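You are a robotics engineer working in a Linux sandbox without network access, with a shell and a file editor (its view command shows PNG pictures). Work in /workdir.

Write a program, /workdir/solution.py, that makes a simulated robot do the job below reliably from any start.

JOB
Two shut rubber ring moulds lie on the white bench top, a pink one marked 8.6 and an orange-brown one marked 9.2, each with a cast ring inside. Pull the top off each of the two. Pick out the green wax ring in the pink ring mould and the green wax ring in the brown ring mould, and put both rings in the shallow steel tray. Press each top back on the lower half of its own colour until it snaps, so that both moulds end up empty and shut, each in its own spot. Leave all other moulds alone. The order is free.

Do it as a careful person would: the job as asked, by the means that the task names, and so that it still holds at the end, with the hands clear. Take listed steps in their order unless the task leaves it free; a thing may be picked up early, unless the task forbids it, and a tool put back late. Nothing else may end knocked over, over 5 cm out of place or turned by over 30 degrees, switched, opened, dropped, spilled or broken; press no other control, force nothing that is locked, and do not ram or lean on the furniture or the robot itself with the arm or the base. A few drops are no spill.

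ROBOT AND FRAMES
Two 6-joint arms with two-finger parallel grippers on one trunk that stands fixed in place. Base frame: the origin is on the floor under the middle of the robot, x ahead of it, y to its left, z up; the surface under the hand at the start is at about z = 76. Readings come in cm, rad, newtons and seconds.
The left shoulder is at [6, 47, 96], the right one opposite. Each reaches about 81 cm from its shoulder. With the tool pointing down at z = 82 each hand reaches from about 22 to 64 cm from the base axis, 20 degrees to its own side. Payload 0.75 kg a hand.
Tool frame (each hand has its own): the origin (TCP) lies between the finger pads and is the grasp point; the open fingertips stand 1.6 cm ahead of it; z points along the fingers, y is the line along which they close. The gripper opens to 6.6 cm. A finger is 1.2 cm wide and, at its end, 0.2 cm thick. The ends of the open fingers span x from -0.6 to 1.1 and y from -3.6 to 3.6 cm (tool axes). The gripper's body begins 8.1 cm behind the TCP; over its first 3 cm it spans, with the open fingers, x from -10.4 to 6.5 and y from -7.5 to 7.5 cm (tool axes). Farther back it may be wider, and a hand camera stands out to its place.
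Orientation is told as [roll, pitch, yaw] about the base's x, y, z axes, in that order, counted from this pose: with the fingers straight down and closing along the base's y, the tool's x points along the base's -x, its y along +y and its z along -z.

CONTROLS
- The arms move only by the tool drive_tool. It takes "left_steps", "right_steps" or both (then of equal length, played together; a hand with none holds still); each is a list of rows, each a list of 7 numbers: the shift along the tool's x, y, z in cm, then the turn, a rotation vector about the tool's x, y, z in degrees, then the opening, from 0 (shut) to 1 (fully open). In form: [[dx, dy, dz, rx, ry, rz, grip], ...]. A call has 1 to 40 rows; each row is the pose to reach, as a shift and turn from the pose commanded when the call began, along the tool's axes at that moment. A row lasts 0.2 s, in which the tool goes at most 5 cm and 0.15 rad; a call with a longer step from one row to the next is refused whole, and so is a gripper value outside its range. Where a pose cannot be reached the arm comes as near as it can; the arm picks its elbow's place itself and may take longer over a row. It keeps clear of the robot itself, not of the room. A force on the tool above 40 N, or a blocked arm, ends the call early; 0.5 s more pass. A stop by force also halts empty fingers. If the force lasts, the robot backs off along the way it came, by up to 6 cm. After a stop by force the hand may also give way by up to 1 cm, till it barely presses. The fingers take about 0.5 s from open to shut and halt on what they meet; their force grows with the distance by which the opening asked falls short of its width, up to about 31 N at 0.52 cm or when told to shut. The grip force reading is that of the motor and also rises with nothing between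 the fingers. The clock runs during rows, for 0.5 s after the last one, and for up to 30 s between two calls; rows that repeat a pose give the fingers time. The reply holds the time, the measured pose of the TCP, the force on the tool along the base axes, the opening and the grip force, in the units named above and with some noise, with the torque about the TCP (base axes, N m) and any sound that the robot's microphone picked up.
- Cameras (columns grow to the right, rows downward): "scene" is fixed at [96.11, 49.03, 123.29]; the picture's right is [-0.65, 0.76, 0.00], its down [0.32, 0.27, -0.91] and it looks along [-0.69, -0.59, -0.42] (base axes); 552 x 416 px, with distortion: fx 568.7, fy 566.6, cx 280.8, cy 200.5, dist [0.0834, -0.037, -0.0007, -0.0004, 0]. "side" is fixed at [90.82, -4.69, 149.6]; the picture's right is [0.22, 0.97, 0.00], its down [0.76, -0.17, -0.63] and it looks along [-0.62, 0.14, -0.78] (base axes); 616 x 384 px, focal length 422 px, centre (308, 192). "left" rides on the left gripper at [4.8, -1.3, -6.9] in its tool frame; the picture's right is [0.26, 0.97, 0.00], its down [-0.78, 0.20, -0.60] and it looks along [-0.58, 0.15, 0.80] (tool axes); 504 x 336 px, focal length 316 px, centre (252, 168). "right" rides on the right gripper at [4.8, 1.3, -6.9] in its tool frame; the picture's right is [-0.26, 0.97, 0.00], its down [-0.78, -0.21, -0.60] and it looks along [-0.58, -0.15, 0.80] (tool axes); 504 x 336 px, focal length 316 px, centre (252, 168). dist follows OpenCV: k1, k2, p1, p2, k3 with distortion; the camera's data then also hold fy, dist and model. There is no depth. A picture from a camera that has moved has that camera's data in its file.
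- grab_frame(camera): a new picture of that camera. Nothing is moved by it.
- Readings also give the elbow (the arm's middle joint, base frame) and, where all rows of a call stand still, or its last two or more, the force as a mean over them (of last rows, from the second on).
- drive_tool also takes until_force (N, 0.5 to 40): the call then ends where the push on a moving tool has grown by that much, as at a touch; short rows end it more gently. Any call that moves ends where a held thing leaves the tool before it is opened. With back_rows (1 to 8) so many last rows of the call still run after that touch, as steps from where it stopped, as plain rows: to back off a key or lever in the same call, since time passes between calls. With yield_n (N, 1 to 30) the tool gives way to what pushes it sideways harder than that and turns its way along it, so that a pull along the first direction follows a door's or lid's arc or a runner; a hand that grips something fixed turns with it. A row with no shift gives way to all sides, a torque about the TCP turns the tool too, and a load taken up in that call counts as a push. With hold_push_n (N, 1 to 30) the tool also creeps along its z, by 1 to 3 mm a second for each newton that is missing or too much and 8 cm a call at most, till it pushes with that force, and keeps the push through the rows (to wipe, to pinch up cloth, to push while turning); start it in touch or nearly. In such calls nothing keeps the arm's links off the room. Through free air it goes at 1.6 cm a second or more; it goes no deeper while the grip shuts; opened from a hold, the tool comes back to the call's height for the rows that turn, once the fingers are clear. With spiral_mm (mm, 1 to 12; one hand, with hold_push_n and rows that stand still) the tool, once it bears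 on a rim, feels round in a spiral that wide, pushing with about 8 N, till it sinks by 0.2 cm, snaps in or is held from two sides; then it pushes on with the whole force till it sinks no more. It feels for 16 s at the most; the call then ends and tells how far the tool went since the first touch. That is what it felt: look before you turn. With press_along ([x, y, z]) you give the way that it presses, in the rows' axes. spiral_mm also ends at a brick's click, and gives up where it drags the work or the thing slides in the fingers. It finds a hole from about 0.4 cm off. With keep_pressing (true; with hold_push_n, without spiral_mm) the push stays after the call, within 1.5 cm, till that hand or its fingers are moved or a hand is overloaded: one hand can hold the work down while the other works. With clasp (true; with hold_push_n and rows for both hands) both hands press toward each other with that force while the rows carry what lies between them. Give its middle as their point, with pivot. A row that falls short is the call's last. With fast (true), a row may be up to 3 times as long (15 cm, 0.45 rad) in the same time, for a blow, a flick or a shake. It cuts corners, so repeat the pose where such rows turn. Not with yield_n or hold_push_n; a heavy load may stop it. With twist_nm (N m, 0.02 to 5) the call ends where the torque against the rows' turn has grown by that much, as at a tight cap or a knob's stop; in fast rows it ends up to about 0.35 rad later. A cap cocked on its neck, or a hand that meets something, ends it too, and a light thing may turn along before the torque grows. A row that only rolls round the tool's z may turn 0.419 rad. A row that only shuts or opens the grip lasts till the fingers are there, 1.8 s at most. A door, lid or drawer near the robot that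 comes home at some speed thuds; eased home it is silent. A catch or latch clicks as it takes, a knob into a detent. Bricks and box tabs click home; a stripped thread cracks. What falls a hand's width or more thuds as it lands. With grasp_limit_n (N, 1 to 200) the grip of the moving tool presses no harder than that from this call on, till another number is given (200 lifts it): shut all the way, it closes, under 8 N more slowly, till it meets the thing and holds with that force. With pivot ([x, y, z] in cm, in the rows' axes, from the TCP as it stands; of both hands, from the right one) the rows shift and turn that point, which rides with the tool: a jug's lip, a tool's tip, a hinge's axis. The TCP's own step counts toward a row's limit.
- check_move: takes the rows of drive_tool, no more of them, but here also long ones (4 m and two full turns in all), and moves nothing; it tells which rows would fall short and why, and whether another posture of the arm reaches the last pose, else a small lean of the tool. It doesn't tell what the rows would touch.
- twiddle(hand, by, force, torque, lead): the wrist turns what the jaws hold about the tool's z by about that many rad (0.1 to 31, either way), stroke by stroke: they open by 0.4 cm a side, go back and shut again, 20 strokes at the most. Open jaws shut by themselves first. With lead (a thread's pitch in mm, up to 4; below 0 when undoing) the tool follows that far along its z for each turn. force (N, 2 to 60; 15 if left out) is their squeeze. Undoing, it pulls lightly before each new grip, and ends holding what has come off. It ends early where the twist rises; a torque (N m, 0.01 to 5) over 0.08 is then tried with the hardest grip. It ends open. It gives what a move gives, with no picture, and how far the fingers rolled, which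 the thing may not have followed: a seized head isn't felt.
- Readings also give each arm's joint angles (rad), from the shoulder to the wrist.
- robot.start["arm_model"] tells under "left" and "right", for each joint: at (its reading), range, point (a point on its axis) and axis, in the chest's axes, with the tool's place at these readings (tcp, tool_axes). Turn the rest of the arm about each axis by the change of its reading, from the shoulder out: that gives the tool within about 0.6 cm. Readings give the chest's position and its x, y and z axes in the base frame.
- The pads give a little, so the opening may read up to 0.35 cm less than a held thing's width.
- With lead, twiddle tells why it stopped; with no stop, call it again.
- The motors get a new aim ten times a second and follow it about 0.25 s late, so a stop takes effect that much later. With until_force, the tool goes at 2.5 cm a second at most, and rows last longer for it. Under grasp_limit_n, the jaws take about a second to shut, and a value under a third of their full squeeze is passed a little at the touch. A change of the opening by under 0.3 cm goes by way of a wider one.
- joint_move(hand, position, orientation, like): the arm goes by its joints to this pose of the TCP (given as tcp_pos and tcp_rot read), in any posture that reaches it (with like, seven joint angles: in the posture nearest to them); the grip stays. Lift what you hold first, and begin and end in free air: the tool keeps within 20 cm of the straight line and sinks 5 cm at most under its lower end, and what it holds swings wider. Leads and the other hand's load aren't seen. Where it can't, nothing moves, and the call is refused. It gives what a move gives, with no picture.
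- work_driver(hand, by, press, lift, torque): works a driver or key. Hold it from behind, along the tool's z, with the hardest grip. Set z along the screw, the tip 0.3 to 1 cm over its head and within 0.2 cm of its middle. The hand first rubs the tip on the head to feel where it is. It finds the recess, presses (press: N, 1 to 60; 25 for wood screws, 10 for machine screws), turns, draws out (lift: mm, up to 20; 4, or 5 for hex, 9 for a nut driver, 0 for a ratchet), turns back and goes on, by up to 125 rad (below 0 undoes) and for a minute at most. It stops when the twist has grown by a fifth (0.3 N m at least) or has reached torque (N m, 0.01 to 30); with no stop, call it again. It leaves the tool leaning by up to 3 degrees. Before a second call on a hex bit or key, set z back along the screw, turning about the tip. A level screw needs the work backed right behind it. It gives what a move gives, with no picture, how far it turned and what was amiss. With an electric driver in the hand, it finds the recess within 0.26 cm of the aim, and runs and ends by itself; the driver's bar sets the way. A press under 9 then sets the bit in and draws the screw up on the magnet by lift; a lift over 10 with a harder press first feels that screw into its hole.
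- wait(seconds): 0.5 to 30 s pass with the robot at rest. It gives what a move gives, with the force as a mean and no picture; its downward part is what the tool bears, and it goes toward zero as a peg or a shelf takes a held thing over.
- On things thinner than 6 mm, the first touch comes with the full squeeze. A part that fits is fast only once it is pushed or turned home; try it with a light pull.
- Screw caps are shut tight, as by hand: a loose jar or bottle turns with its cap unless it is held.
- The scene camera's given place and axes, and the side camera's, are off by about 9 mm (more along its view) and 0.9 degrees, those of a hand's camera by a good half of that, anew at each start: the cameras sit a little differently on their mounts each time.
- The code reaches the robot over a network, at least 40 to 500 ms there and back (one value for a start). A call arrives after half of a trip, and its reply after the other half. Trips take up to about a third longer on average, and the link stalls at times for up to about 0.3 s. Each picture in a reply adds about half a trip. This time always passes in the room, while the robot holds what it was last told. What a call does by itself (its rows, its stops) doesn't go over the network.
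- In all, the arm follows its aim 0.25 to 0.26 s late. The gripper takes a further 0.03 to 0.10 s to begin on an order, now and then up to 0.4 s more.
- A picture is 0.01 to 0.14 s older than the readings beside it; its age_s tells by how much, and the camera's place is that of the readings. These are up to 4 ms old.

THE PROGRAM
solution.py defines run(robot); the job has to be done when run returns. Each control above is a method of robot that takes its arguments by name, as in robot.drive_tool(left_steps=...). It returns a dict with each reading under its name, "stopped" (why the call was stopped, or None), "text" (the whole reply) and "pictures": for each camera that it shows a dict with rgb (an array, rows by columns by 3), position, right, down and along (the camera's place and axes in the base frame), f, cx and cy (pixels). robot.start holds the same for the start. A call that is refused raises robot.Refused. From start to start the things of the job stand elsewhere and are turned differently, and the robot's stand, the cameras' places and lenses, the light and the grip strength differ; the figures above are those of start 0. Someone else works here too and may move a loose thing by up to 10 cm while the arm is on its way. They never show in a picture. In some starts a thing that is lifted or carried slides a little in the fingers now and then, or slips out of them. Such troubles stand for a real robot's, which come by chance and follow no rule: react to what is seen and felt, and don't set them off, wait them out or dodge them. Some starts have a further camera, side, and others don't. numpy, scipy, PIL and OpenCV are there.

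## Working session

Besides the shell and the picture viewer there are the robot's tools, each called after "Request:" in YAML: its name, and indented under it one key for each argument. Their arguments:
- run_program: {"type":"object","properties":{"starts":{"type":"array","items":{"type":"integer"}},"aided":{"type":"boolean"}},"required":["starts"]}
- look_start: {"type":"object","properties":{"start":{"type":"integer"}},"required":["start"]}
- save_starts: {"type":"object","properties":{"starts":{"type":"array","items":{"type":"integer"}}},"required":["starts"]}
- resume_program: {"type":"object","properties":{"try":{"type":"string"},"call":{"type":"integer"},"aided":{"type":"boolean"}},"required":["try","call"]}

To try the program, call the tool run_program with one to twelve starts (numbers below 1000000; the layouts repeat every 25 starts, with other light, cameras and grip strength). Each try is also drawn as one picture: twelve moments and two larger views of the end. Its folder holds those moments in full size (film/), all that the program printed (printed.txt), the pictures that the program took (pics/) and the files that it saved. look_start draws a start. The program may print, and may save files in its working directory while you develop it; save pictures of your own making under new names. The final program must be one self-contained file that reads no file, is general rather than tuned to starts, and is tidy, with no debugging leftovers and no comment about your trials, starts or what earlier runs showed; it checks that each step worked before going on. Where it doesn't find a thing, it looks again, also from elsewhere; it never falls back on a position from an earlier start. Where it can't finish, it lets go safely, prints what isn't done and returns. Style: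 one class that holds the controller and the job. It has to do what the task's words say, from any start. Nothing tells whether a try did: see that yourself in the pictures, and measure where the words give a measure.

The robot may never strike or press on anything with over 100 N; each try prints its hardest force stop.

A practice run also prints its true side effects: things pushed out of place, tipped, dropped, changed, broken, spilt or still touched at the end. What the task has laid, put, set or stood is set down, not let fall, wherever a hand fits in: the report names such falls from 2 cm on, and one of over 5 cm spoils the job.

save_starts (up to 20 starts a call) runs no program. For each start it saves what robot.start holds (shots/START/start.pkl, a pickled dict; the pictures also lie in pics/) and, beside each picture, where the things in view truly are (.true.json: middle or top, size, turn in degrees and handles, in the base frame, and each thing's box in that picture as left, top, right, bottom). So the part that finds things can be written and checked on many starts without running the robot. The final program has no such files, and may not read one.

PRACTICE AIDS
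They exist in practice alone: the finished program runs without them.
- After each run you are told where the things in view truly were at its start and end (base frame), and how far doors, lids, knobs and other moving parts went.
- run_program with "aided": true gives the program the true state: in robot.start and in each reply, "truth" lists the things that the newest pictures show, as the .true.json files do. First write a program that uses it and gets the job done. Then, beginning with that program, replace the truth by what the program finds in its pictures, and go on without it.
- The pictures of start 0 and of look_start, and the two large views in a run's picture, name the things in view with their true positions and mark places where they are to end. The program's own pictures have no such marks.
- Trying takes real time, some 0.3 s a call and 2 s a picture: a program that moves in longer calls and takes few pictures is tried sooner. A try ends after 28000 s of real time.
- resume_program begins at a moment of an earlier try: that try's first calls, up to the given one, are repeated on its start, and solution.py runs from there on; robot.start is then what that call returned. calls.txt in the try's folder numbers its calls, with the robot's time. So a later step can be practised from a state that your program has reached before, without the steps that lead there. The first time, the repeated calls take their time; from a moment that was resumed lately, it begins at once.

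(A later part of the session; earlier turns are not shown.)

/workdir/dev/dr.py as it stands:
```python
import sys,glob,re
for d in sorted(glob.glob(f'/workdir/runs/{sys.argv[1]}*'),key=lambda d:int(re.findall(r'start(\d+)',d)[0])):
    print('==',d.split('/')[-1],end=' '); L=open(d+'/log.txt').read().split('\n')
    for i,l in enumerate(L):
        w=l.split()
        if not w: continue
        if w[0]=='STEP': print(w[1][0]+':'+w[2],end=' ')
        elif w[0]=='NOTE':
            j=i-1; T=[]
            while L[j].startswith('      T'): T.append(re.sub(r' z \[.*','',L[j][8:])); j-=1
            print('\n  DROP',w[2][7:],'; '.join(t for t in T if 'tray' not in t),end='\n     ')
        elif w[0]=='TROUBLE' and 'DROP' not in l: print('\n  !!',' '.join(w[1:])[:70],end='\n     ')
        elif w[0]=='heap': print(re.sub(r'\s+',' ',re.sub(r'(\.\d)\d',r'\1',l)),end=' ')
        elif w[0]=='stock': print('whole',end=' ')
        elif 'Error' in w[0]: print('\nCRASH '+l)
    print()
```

Request:
run_program:
  starts: [0,1,6,7,9,14]
  aided: true

```text
start 0: the program ran to its end; ended at 1596 s after 931 calls; force stops 0; side effects: none; picture: runs/023_start0/film.png
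truly, at the start (base frame, cm): ring mould middle [40.0, 14.0, 77.0], turned -90.0 degrees; steel ring tray top [56.7, -0.2, 76.3], turned 174.0 degrees; ring mould middle [40.0, 0.0, 77.0], turned 0.0 degrees; mould top middle [40.0, 0.0, 78.5], turned 0.0 degrees; mould top middle [40.0, 14.0, 78.5], turned -90.0 degrees; bench scale tare button middle [53.4, -22.5, 77.9], slid to -0.0 (shut 0.0, open 0.2); talc tin lid middle [54.5, 20.0, 77.8], turned -90.0 degrees; steel ring tray middle [56.7, -0.2, 76.8], turned 174.0 degrees; talc tin middle [54.5, 20.0, 77.1], turned -90.0 degrees; bench scale middle [62.0, -17.0, 76.9], turned -90.0 degrees; rubber stamp middle [54.0, -34.0, 79.6], turned -84.0 degrees; wax offcut middle [65.2, 9.7, 76.4], turned -50.0 degrees; wax offcut middle [68.1, 22.9, 76.7], turned -80.0 degrees
truly, at the end (base frame, cm): ring mould middle [39.9, 14.0, 77.0], turned -90.0 degrees; wax ring middle [59.9, -2.4, 76.7], turned -83.0 degrees; steel ring tray top [56.7, -0.2, 76.3], turned 174.0 degrees; ring mould middle [39.7, 0.1, 77.0], turned 1.0 degrees; wax ring middle [53.3, -0.4, 76.7], turned 45.0 degrees; rubber stamp middle [54.0, -34.0, 79.6], turned -84.0 degrees; mould top middle [39.9, 14.0, 78.5], turned -90.0 degrees; bench scale tare button middle [53.4, -22.5, 77.9], slid to -0.0 (shut 0.0, open 0.2); talc tin lid middle [54.5, 20.0, 77.8], turned -90.0 degrees; talc tin middle [54.5, 20.0, 77.1], turned -90.0 degrees; ink pad middle [57.0, -48.0, 76.8], turned -90.0 degrees; mould top middle [36.0, 1.6, 78.0], turned -1.0 degrees; bench scale middle [62.0, -17.0, 76.9], turned -90.0 degrees; batch card middle [69.0, -36.0, 76.0], its own corners [[64.4, -29.7, 76.0], [65.1, -42.7, 76.0], [73.6, -42.3, 76.0],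 [72.9, -29.3, 76.0]], 100% lying open; talc pouch middle [32.4, 70.4, 77.8]; wax offcut middle [68.1, 22.9, 76.7], turned -80.0 degrees
truly, parts that move: bench scale tare button slides from 0 (shut) to 2 (open) mm: -0 at the start, -0 to -0 on the way, -0 at the end
DROP
the left hand has missed the mould
the left hand has missed the mould
the left hand has missed the mould
the left hand has missed the mould
the left hand has missed the mould
the left hand has missed the mould
the left hand has missed the mould
the left hand has missed the mould
the left hand has missed the mould
the left hand has missed the mould
the left hand has missed the mould
DROP
DROP
DROP
the left hand has missed the mould
the left hand has missed the mould
the left hand has missed the mould
the left hand has missed the mould
the left hand has missed the mould
the left hand has missed the mould
the left hand has missed the mould
the left hand has missed the mould
the left hand has missed the mould
the left hand has missed the mould
the left hand has missed the mould
the left hand has missed the mould
the left hand has missed the mould
the left hand has missed the mould
Not done: the brown mould is not empty, shut and in its spot.

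start 1: the program ran to its end; ended at 589 s after 351 calls; force stops 0; side effects: none; picture: runs/023_start1/film.png
truly, at the start (base frame, cm): ring mould middle [40.0, 14.0, 77.0], turned -90.0 degrees; steel ring tray top [51.9, 3.2, 76.3], turned 88.0 degrees; ring mould middle [40.0, 0.0, 77.0], turned 0.0 degrees; wax ring middle [40.0, 1.1, 77.6], turned 0.0 degrees; mould top middle [40.0, 0.0, 78.5], turned 0.0 degrees; mould top middle [40.0, 14.0, 78.5], turned -90.0 degrees; steel ring tray middle [51.9, 3.2, 76.8], turned 88.0 degrees; bench scale tare button middle [53.4, -22.5, 77.9], slid to -0.0 (shut 0.0, open 0.2); talc tin lid middle [54.5, 20.0, 77.8], turned -90.0 degrees; talc tin middle [54.5, 20.0, 77.1], turned -90.0 degrees; power switch middle [49.5, 47.2, 96.4], turned to 90.0 degrees (shut 0.0, open 90.0); bench scale middle [62.0, -17.0, 76.9], turned -90.0 degrees; rubber stamp middle [54.0, -34.0, 79.6], turned -84.0 degrees; wax offcut middle [65.2, 9.7, 76.4], turned -50.0 degrees
truly, at the end (base frame, cm): ring mould middle [40.0, 14.1, 77.0], turned -90.0 degrees; wax ring middle [53.0, 5.6, 76.7], turned -131.0 degrees; steel ring tray top [51.9, 3.2, 76.3], turned 88.0 degrees; ring mould middle [40.0, 0.0, 77.0], turned 1.0 degrees; wax ring middle [51.8, 0.7, 76.7], turned -14.0 degrees; rubber stamp middle [54.0, -34.0, 79.6], turned -84.0 degrees; mould top middle [40.0, 14.1, 78.5], turned -90.0 degrees; bench scale tare button middle [53.4, -22.5, 77.9], slid to -0.0 (shut 0.0, open 0.2); talc tin lid middle [54.5, 20.0, 77.8], turned -90.0 degrees; talc tin middle [54.5, 20.0, 77.1], turned -90.0 degrees; ink pad middle [57.0, -48.0, 76.8], turned -90.0 degrees; bench scale middle [62.0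, -17.0, 76.9], turned -90.0 degrees; mould top middle [40.0, 0.0, 78.5], turned 1.0 degrees; batch card middle [69.0, -36.0, 76.0], its own corners [[64.4, -29.7, 76.0], [65.1, -42.7, 76.0], [73.6, -42.3, 76.0], [72.9, -29.3, 76.0]], 100% lying open; steel ring tray middle [51.9, 3.2, 76.8], turned 88.0 degrees; scrap wax tub middle [70.0, 21.0, 78.7], turned -95.0 degrees
truly, parts that move: bench scale tare button slides from 0 (shut) to 2 (open) mm: -0 at the start, -0 to -0 on the way, -0 at the end; power switch turns from 0 (shut) to 90 (open) degrees: 90 at the start, 90 to 90 on the way, 90 at the end
DROP
DROP
DROP
DROP

start 6: the program ran to its end; ended at 489 s after 288 calls; force stops 0; side effects: none; picture: runs/023_start6/film.png
truly, at the start (base frame, cm): ring mould middle [40.0, 9.0, 77.0], turned -90.0 degrees; steel ring tray top [52.6, -2.2, 76.3], turned 85.0 degrees; ring mould middle [40.0, -5.0, 77.0], turned 0.0 degrees; mould top middle [40.0, 9.0, 78.5], turned -90.0 degrees; mould top middle [40.0, -5.0, 78.5], turned 0.0 degrees; emergency stop middle [50.5, 41.3, 105.7], slid to 0.0 (shut 0.0, open 0.7); power switch middle [49.5, 42.2, 96.4], turned to 90.0 degrees (shut 0.0, open 90.0); talc tin lid middle [54.5, 15.0, 77.8], turned -90.0 degrees; talc tin middle [54.5, 15.0, 77.1], turned -90.0 degrees; steel ring tray middle [52.6, -2.2, 76.8], turned 85.0 degrees; zero key middle [54.3, 46.3, 96.3], slid to -0.0 (shut 0.0, open 0.2); bench scale tare button middle [53.4, -27.5, 77.9], slid to -0.0 (shut 0.0, open 0.2); wax offcut middle [65.2, 4.7, 76.4], turned -50.0 degrees
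truly, at the end (base frame, cm): ring mould middle [40.1, 9.0, 77.0], turned -90.0 degrees; wax ring middle [51.6, 1.7, 76.7], turned -133.0 degrees; steel ring tray top [52.6, -2.2, 76.3], turned 85.0 degrees; ring mould middle [40.0, -4.8, 77.0], turned 0.0 degrees; wax ring middle [50.4, -3.4, 76.7], turned -16.0 degrees; power switch middle [49.5, 42.2, 96.4], turned to 90.0 degrees (shut 0.0, open 90.0); emergency stop middle [50.5, 41.3, 105.7], slid to 0.0 (shut 0.0, open 0.7); rubber stamp middle [54.0, -39.0, 79.6], turned -84.0 degrees; bench scale tare button middle [53.4, -27.5, 77.9], slid to -0.0 (shut 0.0, open 0.2); mould top middle [40.1, 9.0, 78.5], turned -90.0 degrees; talc tin lid middle [54.5, 15.0, 77.8], turned -90.0 degrees; talc tin middle [54.5, 15.0, 77.1], turned -90.0 degrees; ink pad middle [57.0, -53.0, 76.8], turned -90.0 degrees; mould top middle [40.0, -4.8, 78.5], turned 0.0 degrees; bench scale middle [62.0, -22.0, 76.9], turned -90.0 degrees; talc pouch middle [32.4, 65.4, 77.8]
truly, parts that move: emergency stop slides from 0 (shut) to 7 (open) mm: 0 at the start, 0 to 0 on the way, 0 at the end; power switch turns from 0 (shut) to 90 (open) degrees: 90 at the start, 90 to 90 on the way, 90 at the end; zero key slides from 0 (shut) to 2 (open) mm: -0 at the start, -0 to -0 on the way, -0 at the end; bench scale tare button slides from 0 (shut) to 2 (open) mm: -0 at the start, -0 to -0 on the way, -0 at the end
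DROP
DROP
DROP
DROP

start 7: the program ran to its end; ended at 495 s after 310 calls; force stops 0; side effects: none; picture: runs/023_start7/film.png
truly, at the start (base frame, cm): ring mould middle [40.0, 14.0, 77.0], turned -90.0 degrees; wax ring middle [41.1, 14.0, 77.6], turned -90.0 degrees; steel ring tray top [52.7, 2.9, 76.3], turned 68.0 degrees; ring mould middle [40.0, 0.0, 77.0], turned 0.0 degrees; mould top middle [40.0, 14.0, 78.5], turned -90.0 degrees; talc tin lid middle [54.5, 20.0, 77.8], turned -90.0 degrees; mould top middle [40.0, 0.0, 78.5], turned 0.0 degrees; talc tin middle [54.5, 20.0, 77.1], turned -90.0 degrees; steel ring tray middle [52.7, 2.9, 76.8], turned 68.0 degrees; bench scale tare button middle [53.4, -22.5, 77.9], slid to -0.0 (shut 0.0, open 0.2); wax offcut middle [65.2, 9.7, 76.4], turned -50.0 degrees; wax offcut middle [68.1, 22.9, 76.7], turned -80.0 degrees; scrap wax tub middle [70.0, 21.0, 78.7], turned -95.0 degrees; wax offcut middle [70.2, 18.9, 76.7], turned -120.0 degrees; bench scale middle [62.0, -17.0, 76.9], turned -90.0 degrees; rubber stamp middle [54.0, -34.0, 79.6], turned -84.0 degrees
truly, at the end (base frame, cm): ring mould middle [40.0, 14.0, 77.0], turned -89.0 degrees; wax ring middle [53.7, 6.2, 76.7], turned -123.0 degrees; steel ring tray top [53.1, 2.9, 76.3], turned 67.0 degrees; ring mould middle [40.0, -0.1, 77.0], turned 1.0 degrees; wax ring middle [51.4, 0.9, 76.7], turned -15.0 degrees; rubber stamp middle [54.0, -34.0, 79.6], turned -84.0 degrees; mould top middle [40.0, 14.0, 78.5], turned -90.0 degrees; bench scale tare button middle [53.4, -22.5, 77.9], slid to -0.0 (shut 0.0, open 0.2); talc tin lid middle [54.5, 20.0, 77.8], turned -90.0 degrees; talc tin middle [54.5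, 20.0, 77.1], turned -90.0 degrees; ink pad middle [57.0, -48.0, 76.8], turned -90.0 degrees; bench scale middle [62.0, -17.0, 76.9], turned -90.0 degrees; mould top middle [40.0, -0.1, 78.5], turned 0.0 degrees; batch card middle [69.0, -36.0, 76.0], its own corners [[64.4, -29.7, 76.0], [65.1, -42.7, 76.0], [73.6, -42.3, 76.0], [72.9, -29.3, 76.0]], 100% lying open; talc pouch middle [32.4, 70.4, 77.8]; wax offcut middle [68.1, 22.9, 76.7], turned -80.0 degrees
truly, parts that move: bench scale tare button slides from 0 (shut) to 2 (open) mm: -0 at the start, -0 to -0 on the way, -0 at the end
DROP
DROP
DROP
DROP

start 9: the program ran to its end; ended at 520 s after 319 calls; force stops 0; side effects: none; picture: runs/023_start9/film.png
truly, at the start (base frame, cm): ring mould middle [40.0, 9.0, 77.0], turned -90.0 degrees; steel ring tray top [53.2, 0.5, 76.3], turned -5.0 degrees; ring mould middle [40.0, -5.0, 77.0], turned 0.0 degrees; power switch middle [49.5, 42.2, 96.4], turned to 90.0 degrees (shut 0.0, open 90.0); mould top middle [40.0, 9.0, 78.5], turned -90.0 degrees; mould top middle [40.0, -5.0, 78.5], turned 0.0 degrees; talc tin lid middle [54.5, 15.0, 77.8], turned -90.0 degrees; zero key middle [54.3, 46.3, 96.3], slid to -0.0 (shut 0.0, open 0.2); talc tin middle [54.5, 15.0, 77.1], turned -90.0 degrees; steel ring tray middle [53.2, 0.5, 76.8], turned -5.0 degrees; third program key middle [57.8, 51.1, 93.6], slid to -0.0 (shut 0.0, open 0.2); wax offcut middle [68.1, 17.9, 76.7], turned -80.0 degrees; scrap wax tub middle [70.0, 16.0, 78.7], turned -95.0 degrees; bench scale tare button middle [53.4, -27.5, 77.9], slid to -0.0 (shut 0.0, open 0.2); wax offcut middle [65.2, 4.7, 76.4], turned -50.0 degrees; wax offcut middle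 [70.2, 13.9, 76.7], turned -120.0 degrees
truly, at the end (base frame, cm): ring mould middle [39.9, 9.1, 77.0], turned -90.0 degrees; wax ring middle [57.5, -0.1, 76.7], turned -63.0 degrees; steel ring tray top [53.3, 0.6, 76.3], turned -5.0 degrees; ring mould middle [40.0, -5.1, 77.0], turned 0.0 degrees; wax ring middle [50.1, 2.1, 76.7], turned -33.0 degrees; rubber stamp middle [54.0, -39.0, 79.6], turned -84.0 degrees; bench scale tare button middle [53.4, -27.5, 77.9], slid to -0.0 (shut 0.0, open 0.2); mould top middle [39.9, 9.1, 78.5], turned -90.0 degrees; talc tin lid middle [54.5, 15.0, 77.8], turned -90.0 degrees; talc tin middle [54.5, 15.0, 77.1], turned -90.0 degrees; ink pad middle [57.0, -53.0, 76.8], turned -90.0 degrees; mould top middle [40.0, -5.1, 78.5], turned 0.0 degrees; bench scale middle [62.0, -22.0, 76.9], turned -90.0 degrees; talc pouch middle [32.4, 65.4, 77.8]; batch card middle [69.0, -41.0, 76.0], its own corners [[64.4, -34.7, 76.0], [65.1, -47.7, 76.0], [73.6, -47.3, 76.0], [72.9, -34.3, 76.0]], 100% lying open; wax offcut middle [68.1, 17.9, 76.7], turned -80.0 degrees
truly, parts that move: power switch turns from 0 (shut) to 90 (open) degrees: 90 at the start, 90 to 90 on the way, 90 at the end; zero key slides from 0 (shut) to 2 (open) mm: -0 at the start, -0 to -0 on the way, -0 at the end; third program key slides from 0 (shut) to 2 (open) mm: -0 at the start, -0 to -0 on the way, -0 at the end; bench scale tare button slides from 0 (shut) to 2 (open) mm: -0 at the start, -0 to -0 on the way, -0 at the end
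DROP
DROP
DROP
DROP

start 14: the program ran to its end; ended at 917 s after 458 calls; force stops 0; side effects: none; picture: runs/023_start14/film.png
truly, at the start (base frame, cm): ring mould middle [45.0, 9.0, 77.0], turned -90.0 degrees; steel ring tray top [55.8, -0.8, 76.3], turned 90.0 degrees; ring mould middle [45.0, -5.0, 77.0], turned 0.0 degrees; wax ring middle [45.0, -3.9, 77.6], turned 0.0 degrees; mould top middle [45.0, 9.0, 78.5], turned -90.0 degrees; talc tin lid middle [59.5, 15.0, 77.8], turned -90.0 degrees; mould top middle [45.0, -5.0, 78.5], turned 0.0 degrees; talc tin middle [59.5, 15.0, 77.1], turned -90.0 degrees; emergency stop middle [55.5, 41.3, 105.7], slid to 0.0 (shut 0.0, open 0.7); steel ring tray middle [55.8, -0.8, 76.8], turned 90.0 degrees; wax offcut middle [70.2, 4.7, 76.4], turned -50.0 degrees; scrap wax tub middle [75.0, 16.0, 78.7], turned -95.0 degrees
truly, at the end (base frame, cm): ring mould middle [45.1, 9.0, 77.0], turned -90.0 degrees; wax ring middle [57.0, 1.3, 76.7], turned -122.0 degrees; steel ring tray top [55.8, -0.8, 76.3], turned 90.0 degrees; ring mould middle [45.1, -5.0, 77.0], turned 0.0 degrees; wax ring middle [49.0, -4.1, 76.4], turned -13.0 degrees; emergency stop middle [55.5, 41.3, 105.7], slid to 0.0 (shut 0.0, open 0.7); rubber stamp middle [59.0, -39.0, 79.6], turned -84.0 degrees; bench scale tare button middle [58.4, -27.5, 77.9], slid to -0.0 (shut 0.0, open 0.2); mould top middle [45.1, 9.0, 78.5], turned -90.0 degrees; mould top middle [45.1, -5.0, 78.5], turned 0.0 degrees; talc tin lid middle [59.5, 15.0, 77.8], turned -90.0 degrees; talc pouch middle [37.4, 65.4, 77.8]; talc tin middle [59.5, 15.0, 77.1], turned -90.0 degrees; ink pad middle [62.0, -53.0, 76.8], turned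 -90.0 degrees; bench scale middle [67.0, -22.0, 76.9], turned -90.0 degrees; steel ring tray middle [55.8, -0.8, 76.8], turned 90.0 degrees
truly, parts that move: emergency stop slides from 0 (shut) to 7 (open) mm: 0 at the start, 0 to 0 on the way, 0 at the end; bench scale tare button slides from 0 (shut) to 2 (open) mm: -0 at the start, -0 to -0 on the way, -0 at the end; top unit drawer slides from 0 (shut) to 370 (open) mm: -0 at the start, -0 to -0 on the way, -0 at the end; power switch turns from 0 (shut) to 90 (open) degrees: 90 at the start, 90 to 90 on the way, 90 at the end
DROP
no hand can get at the ring of the brown mould
no hand can get at the ring of the brown mould
no hand can get at the ring of the brown mould
DROP
DROP
DROP
no hand can get at the ring of the brown mould
no hand can get at the ring of the brown mould
no hand can get at the ring of the brown mould
no hand can get at the ring of the brown mould
Not done: the ring of the brown mould is not in the tray.
```

```bash
cd /workdir; ls; ls dev dev/src; wc -l dev/src/*; python3 dev/dr.py 023 | head -150
```

```text
dev
pics
runs
shots
solution.py
start0
view
dev:
D.pkl
a.py
base.py
common.py
ctl.py
debug.py
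dr.py
ed.py
fing.py
inj.py
j.py
kin.py
lib.py
list.py
main.py
mk.sh
mont.py
rp.py
sh.py
src
sum.py
t1.py
t10.py
t11.py
t12.py
t13.py
t14.py
t15.py
t16.py
t17.py
t18.py
t19.py
t2.py
t20.py
t3.py
t4.py
t5.py
t6.py
t7.py
t8.py
t9.py
x1.py
x2.py
x3.py
x4.py
xx.py
z.py

dev/src:
a_head.py
b_vision.py
c_find.py
c_more.py
d_control.py
e_look.py
f_job.py
  237 dev/src/a_head.py
  186 dev/src/b_vision.py
  132 dev/src/c_find.py
   65 dev/src/c_more.py
  121 dev/src/d_control.py
  156 dev/src/e_look.py
  434 dev/src/f_job.py
 1331 total
== 023_start0 b:split b:move_ring b:shut 
  DROP shut/carry mould top [36.0, 1.6, 78.0] yaw -1.0 tilt 32; mould top [32.0, 2.3, 79.8] yaw 1.0 tilt 0
     heap [40.3 0.2 76.0] h91.3 t0.0 [37.1 1.7 77.5] h89.5 t32.0 [0.9 0.5 1.5] 213 213 b:unpile 
  !! unpile the left hand has missed the mould
     heap [40.3 0.2 76.0] h91.3 t0.0 [37.1 1.6 77.4] h89.0 t31.2 [0.9 0.5 1.5] 212 214 b:unpile 
  !! unpile the left hand has missed the mould
     heap [40.3 0.1 76.0] h91.2 t0.0 [37.1 1.6 77.4] h89.5 t32.0 [0.9 0.5 1.5] 209 209 b:unpile 
  !! unpile the left hand has missed the mould
     heap [40.3 0.2 76.0] h91.2 t0.0 [37.1 1.7 77.4] h89.3 t30.8 [0.9 0.5 1.5] 211 213 b:unpile 
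  !! unpile the left hand has missed the mould
     heap [40.3 0.2 76.1] h91.2 t0.0 [37.0 1.7 77.6 ] h89.2 t30.8 [0.9 0.5 1.5 ] 211 211 b:unpile 
  !! unpile the left hand has missed the mould
     heap [40.3 0.2 76.0] h91.2 t0.0 [37.1 1.6 77.4] h89.2 t31.9 [0.9 0.5 1.5] 212 212 b:unpile 
  !! unpile the left hand has missed the mould
     heap [40.3 0.2 76.0] h91.3 t0.0 [37.1 1.6 77.4] h89.6 t31.2 [0.9 0.5 1.4] 209 210 b:unpile 
  !! unpile the left hand has missed the mould
     heap [40.3 0.2 76.0] h91.2 t0.0 [37.1 1.7 77.5] h89.4 t31.3 [0.9 0.5 1.5] 208 208 b:unpile 
  !! unpile the left hand has missed the mould
     heap [40.3 0.2 76.0] h91.4 t0.0 [37.1 1.6 77.4] h89.0 t30.4 [0.9 0.5 1.5] 212 212 b:unpile 
  !! unpile the left hand has missed the mould
     heap [40.3 0.2 76.0] h91.2 t0.0 [37.1 1.6 77.4 ] h89.2 t31.9 [0.9 0.5 1.5 ] 209 210 b:unpile 
  !! unpile the left hand has missed the mould
     heap [40.3 0.2 76.0] h91.3 t0.0 [37.1 1.6 77.4] h89.1 t32.2 [0.9 0.4 1.5] 212 212 b:unpile 
  !! unpile the left hand has missed the mould
     heap [40.3 0.2 76.0] h91.2 t0.0 [37.1 1.6 77.5] h89.3 t31.9 [0.9 0.5 1.5] 209 209 p:split p:split p:move_ring 
  DROP move_ring/carry wax ring [45.2, 11.7, 76.4] yaw -73.0 tilt 4; wax ring [40.6, 14.2, 79.7] yaw -61.0 tilt 4
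     heap [40.1 13.7 76.1] h31.1 t0.0 [38.0 22.0 76.3] h30.6 t2.1 [1. 0.0 1.4] 465 475 p:move_ring p:shut 
  DROP shut/carry mould top [38.6, 17.5, 77.9] yaw -58.0 tilt 29; ring mould [39.6, 13.6, 77.0] yaw -59.0 tilt 0; mould top [37.7, 21.9, 79.5] yaw -60.0 tilt 0
     heap [40.1 13.6 76.0] h30.9 t0.0 [39.3 17.1 77.3] h32.7 t28.7 [0.9 0.0 1.5] 208 213 p:unpile p:shut 
  DROP shut/carry mould top [37.6, 21.3, 76.8] yaw -58.0 tilt 0; mould top [37.4, 21.8, 79.6] yaw -58.0 tilt 0
     heap [40.1 13.6 76.0] h31.1 t0.0 [38.0 21.3 76.2] h33.2 t2.7 [1.0 0.0 1.4] 492 499 p:shut heap [40.3 0.2 76.0] h91.3 t0.0 [37.1 1.6 77.4] h89.4 t31.4 [0.9 0.5 1.5] 210 210 b:unpile 
  !! unpile the left hand has missed the mould
     heap [40.3 0.2 76.0] h91.3 t0.0 [37.1 1.6 77.5] h89.6 t31.2 [0.9 0.5 1.5] 210 210 b:unpile 
  !! unpile the left hand has missed the mould
     heap [40.3 0.2 76.0] h91.3 t0.0 [37.0 1.6 77.4] h89.2 t30.7 [0.9 0.5 1.5] 213 213 b:unpile 
  !! unpile the left hand has missed the mould
     heap [40.3 0.2 76.0] h91.2 t0.0 [37.1 1.6 77.4] h89.8 t32.1 [0.9 0.5 1.5] 210 211 b:unpile 
  !! unpile the left hand has missed the mould
     heap [40.3 0.2 76.0] h91.3 t0.0 [37.1 1.6 77.4] h89.5 t32.2 [0.9 0.5 1.5] 208 208 b:unpile 
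  !! unpile the left hand has missed the mould
     heap [40.3 0.2 76.0] h91.4 t0.0 [37.1 1.7 77.5] h89.5 t31.3 [0.9 0.5 1.5] 210 210 b:unpile 
  !! unpile the left hand has missed the mould
     heap [40.3 0.2 76.0] h91.3 t0.0 [37.1 1.6 77.4] h89.5 t31.5 [0.9 0.5 1.5] 212 212 b:unpile 
  !! unpile the left hand has missed the mould
     heap [40.3 0.2 76.0] h91.3 t0.0 [37.1 1.6 77.4] h89.5 t31.0 [0.9 0.5 1.5] 208 208 b:unpile 
  !! unpile the left hand has missed the mould
     heap [40.3 0.2 76.0] h91.2 t0.0 [37.1 1.6 77.4] h89.8 t31.9 [0.9 0.5 1.5] 212 212 b:unpile 
  !! unpile the left hand has missed the mould
     heap [40.3 0.2 76.0] h91.2 t0.0 [37.1 1.6 77.4] h89.9 t30.6 [0.9 0.5 1.5] 210 210 b:unpile 
  !! unpile the left hand has missed the mould
     heap [40.3 0.2 76.0] h91.3 t0.0 [37.1 1.6 77.5] h89.6 t31.4 [0.9 0.5 1.5] 208 208 b:unpile 
  !! unpile the left hand has missed the mould
     heap [40.3 0.2 76.0] h91.1 t0.0 [37.1 1.6 77.5] h89.2 t31.2 [0.9 0.5 1.5] 210 212 b:unpile 
  !! unpile the left hand has missed the mould
     heap [40.3 0.2 76.0] h91.1 t0.0 [37.0 1.6 77.4] h89.3 t31.6 [0.9 0.5 1.5] 212 212 b:unpile 
  !! unpile the left hand has missed the mould
     heap [40.3 0.2 76. ] h91.2 t0.0 [37.1 1.6 77.4] h89.3 t31.3 [0.9 0.5 1.5] 212 213 b:unpile 
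  !! unpile the left hand has missed the mould
     heap [40.3 0.2 76.0] h91.2 t0.0 [37.0 1.6 77.4] h89.4 t30.9 [0.9 0.5 1.5 ] 205 206 whole 
== 023_start1 b:split b:move_ring b:shut 
  DROP shut/carry mould top [32.2, 1.9, 76.8] yaw 4.0 tilt 0; mould top [31.7, 2.1, 79.5] yaw 1.0 tilt 0
     heap [39.7 -0.2 75.9] h91.1 t0.1 [31.9 1.8 76.0] h93.8 t1.5 [0.9 0.4 1.4] 501 508 b:shut 
  DROP shut/carry mould top [34.9, 1.1, 76.8] yaw 0.0 tilt 0; ring mould [40.1, -0.1, 77.0] yaw 1.0 tilt 0; mould top [32.2, 1.8, 79.6] yaw 4.0 tilt 0
     heap [39.7 -0.1 76.0] h91.5 t0.0 [34.5 1.0 76.1] h90.6 t0.2 [0.9 0.4 1.5] 237 238 b:unpile b:shut 
  DROP shut/carry mould top [33.6, 1.6, 76.8] yaw 0.0 tilt 0; mould top [31.8, 1.7, 79.8] yaw -1.0 tilt 0
     heap [39.8 -0.2 75.9] h91.5 t0.1 [33.2 1.5 76.1] h90.2 t1.7 [0.9 0.4 1.4] 519 520 b:unpile b:shut 
  DROP shut/carry mould top [32.0, 1.7, 76.8] yaw 0.0 tilt 0; mould top [31.9, 1.7, 79.9] yaw 0.0 tilt 1
     heap [39.8 -0.2 75.9] h91.5 t0.1 [31.6 1.6 76.1] h90.4 t0.9 [0.9 0.4 1.4] 489 491 b:shut p:split p:split p:move_ring p:shut whole whole 
== 023_start6 b:split 
  DROP split/set_down/carry mould top [35.8, -2.7, 77.8] yaw -2.0 tilt 26; mould top [39.9, -2.5, 80.0] yaw -1.0 tilt 2
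     heap [39.9 -5.0 76.0] h89.9 t0.0 [36.0 -2.7 77.2] h88.4 t23.0 [0.9 0.5 1.5] 154 237 b:unpile b:move_ring 
  DROP move_ring/carry wax ring [50.4, -3.4, 76.7] yaw -16.0 tilt 4; wax ring [40.2, -4.1, 79.2] yaw -2.0 tilt 4
     heap [39.9 -5.1 75.9] h88.0 t0.1 [31.9 -2.6 76.0] h88.5 t1.8 [0.9 0.4 1.4] 495 507 b:shut p:split p:split 
  DROP split mould top [40.0, 8.4, 78.6] yaw -45.0 tilt 0; ring mould [40.0, 8.4, 77.0] yaw -45.0 tilt 0; mould top [40.0, 8.4, 78.5] yaw -45.0 tilt 0; ring mould [40.0, 8.4, 77.0] yaw -45.0 tilt 0
     whole p:split p:move_ring 
  DROP move_ring/carry wax ring [51.6, 1.7, 76.7] yaw -133.0 tilt 4; wax ring [41.0, 8.7, 79.3] yaw -47.0 tilt 4
     heap [40.0 7.9 76.1] h42.7 t0.0 [35.6 15.4 76.2] h44.6 t4.7 [1.0 0.0 1.5 ] 420 422 p:shut whole whole 
== 023_start7 b:split 
  DROP split/set_down/carry mould top [38.2, 2.3, 78.6] yaw 1.0 tilt 6; mould top [39.8, 2.4, 79.8] yaw 0.0 tilt 2
     heap [40.1 0.2 76.0] h91.3 t0.0 [38.5 2.4 77.9] h90.5 t11.3 [0.9 0.4 1.5] 154 154 b:unpile b:move_ring b:shut p:split p:split 
  DROP split/set_down/carry mould top [40.5, 16.6, 78.6] yaw -47.0 tilt 6; mould top [41.6, 15.6, 79.8] yaw -47.0 tilt 1
     heap [39.9 14.1 76.0] h43.6 t0.0 [40.4 16.7 78.1] h43.6 t11.1 [1. 0. 1.4] 145 154 p:unpile p:move_ring 
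  DROP move_ring/carry wax ring [48.7, 9.6, 77.5] yaw -100.0 tilt 29; wax ring [40.6, 14.6, 79.3] yaw -46.0 tilt 5
     heap [39.7 14.2 76.0] h45.5 t0.0 [36.0 21.5 76.2] h43.0 t2.7 [1.0 0.0 1.4] 416 427 p:move_ring 
  DROP move_ring/carry wax ring [53.7, 6.2, 76.7] yaw -123.0 tilt 4; wax ring [48.8, 9.3, 80.4] yaw -97.0 tilt 25
     heap [39.7 14.2 76.0] h45.6 t0.0 [36.0 21.5 76.1] h43.0 t1.8 [ 1.0 -0.0 1.4 ] 420 427 p:shut whole whole 
== 023_start9 b:split 
  DROP split/set_down/carry mould top [33.5, -2.7, 76.8] yaw 0.0 tilt 0; mould top [40.1, -2.7, 79.9] yaw 1.0 tilt 16
     heap [40.7 -5.0 76.0] h90.6 t0.1 [33.7 -2.5 76.2] h90.3 t1.1 [0.9 0.4 1.4] 392 526 b:move_ring 
  DROP move_ring/carry wax ring [50.1, 2.1, 76.7] yaw -32.0 tilt 4; wax ring [40.5, -4.0, 79.7] yaw 0.0 tilt 4
     heap [40.7 -5.1 76.0] h90.3 t0.1 [33.8 -2.5 76.2] h90.2 t2.0 [0.9 0.4 1.4] 550 561 b:shut p:split p:split p:move_ring 
  DROP move_ring/carry wax ring [45.6, 7.8, 76.4] yaw -69.0 tilt 4; wax ring [40.9, 9.4, 79.6] yaw -45.0 tilt 4
     heap [40.1 8.9 76.0] h45.8 t0.0 [36.1 16.1 76.2 ] h44.4 t5.0 [ 0.9 -0.0 1.4] 345 359 p:move_ring 
  DROP move_ring/carry wax ring [50.2, 2.1, 76.7] yaw -32.0 tilt 4; wax ring [51.5, 3.8, 76.8] yaw -86.0 tilt 17; wax ring [45.4, 7.9, 79.9] yaw -69.0 tilt 4
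     heap [40.1 8.9 76.0] h45.8 t0.0 [36.2 16.1 76.1] h44.4 t4.2 [ 1.0 -0.0 1.4] 356 367 p:shut whole whole p:move_ring 
== 023_start14 b:split b:split b:move_ring 
  DROP move_ring/carry wax ring [48.8, -4.1, 76.4] yaw -13.0 tilt 4; wax ring [40.8, -3.8, 79.6] yaw 29.0 tilt 3
     heap [41.6 -4.9 76.0] h118.5 t0.0 [ 36.0 -10.9 76.1] h120.3 t4.2 [1. 0.4 1.4] 456 477 b:move_ring 
  !! move_ring no hand can get at the ring of the brown mould
     heap [41.6 -4.9 76.1] h118.4 t0.0 [ 36.0 -10.9 76.1] h120.3 t2.9 [1.0 0.4 1.4] 456 471 b:move_ring 
  !! move_ring no hand can get at the ring of the brown mould
     heap [41.6 -4.9 76.0] h118.4 t0.0 [ 36.0 -10.9 76.1] h120.4 t4.4 [1. 0.5 1.4] 458 475 b:move_ring 
  !! move_ring no hand can get at the ring of the brown mould
     heap [41.6 -4.9 76.0] h118.4 t0.0 [ 36.0 -10.9 76.1] h120.5 t2.9 [0.9 0.5 1.5 ] 454 473 b:shut p:split p:split p:move_ring 
  DROP move_ring/carry wax ring [49.3, 6.0, 77.4] yaw -102.0 tilt 25; wax ring [42.8, 9.4, 79.6] yaw -45.0 tilt 3
     heap [42.2 8.4 76.0] h45.9 t0.0 [38.2 15.6 76.1] h44.7 t2.6 [ 1.0 -0. 1.4] 467 468 p:move_ring 
  DROP move_ring/carry wax ring [57.0, 1.3, 76.7] yaw -122.0 tilt 4; wax ring [49.2, 6.3, 80.6] yaw -102.0 tilt 25
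     heap [42.2 8.4 76.1 ] h45.9 t0.0 [38.1 15.6 76.1] h44.5 t3.0 [1. 0.0 1.4] 454 457 p:shut 
  DROP shut/carry mould top [38.5, 14.7, 76.8] yaw -45.0 tilt 0; mould top [37.9, 16.0, 79.5] yaw -45.0 tilt 1
     heap [42.2 8.4 76.1 ] h45.8 t0.0 [38.9 14.3 76.1] h44.2 t3.6 [ 0.9 -0.0 1.5] 491 493 p:unpile p:shut whole b:move_ring 
  !! move_ring no hand can get at the ring of the brown mould
     whole b:move_ring 
  !! move_ring no hand can get at the ring of the brown mould
     whole b:move_ring 
  !! move_ring no hand can get at the ring of the brown mould
     whole b:move_ring 
  !! move_ring no hand can get at the ring of the brown mould
     whole whole 
```

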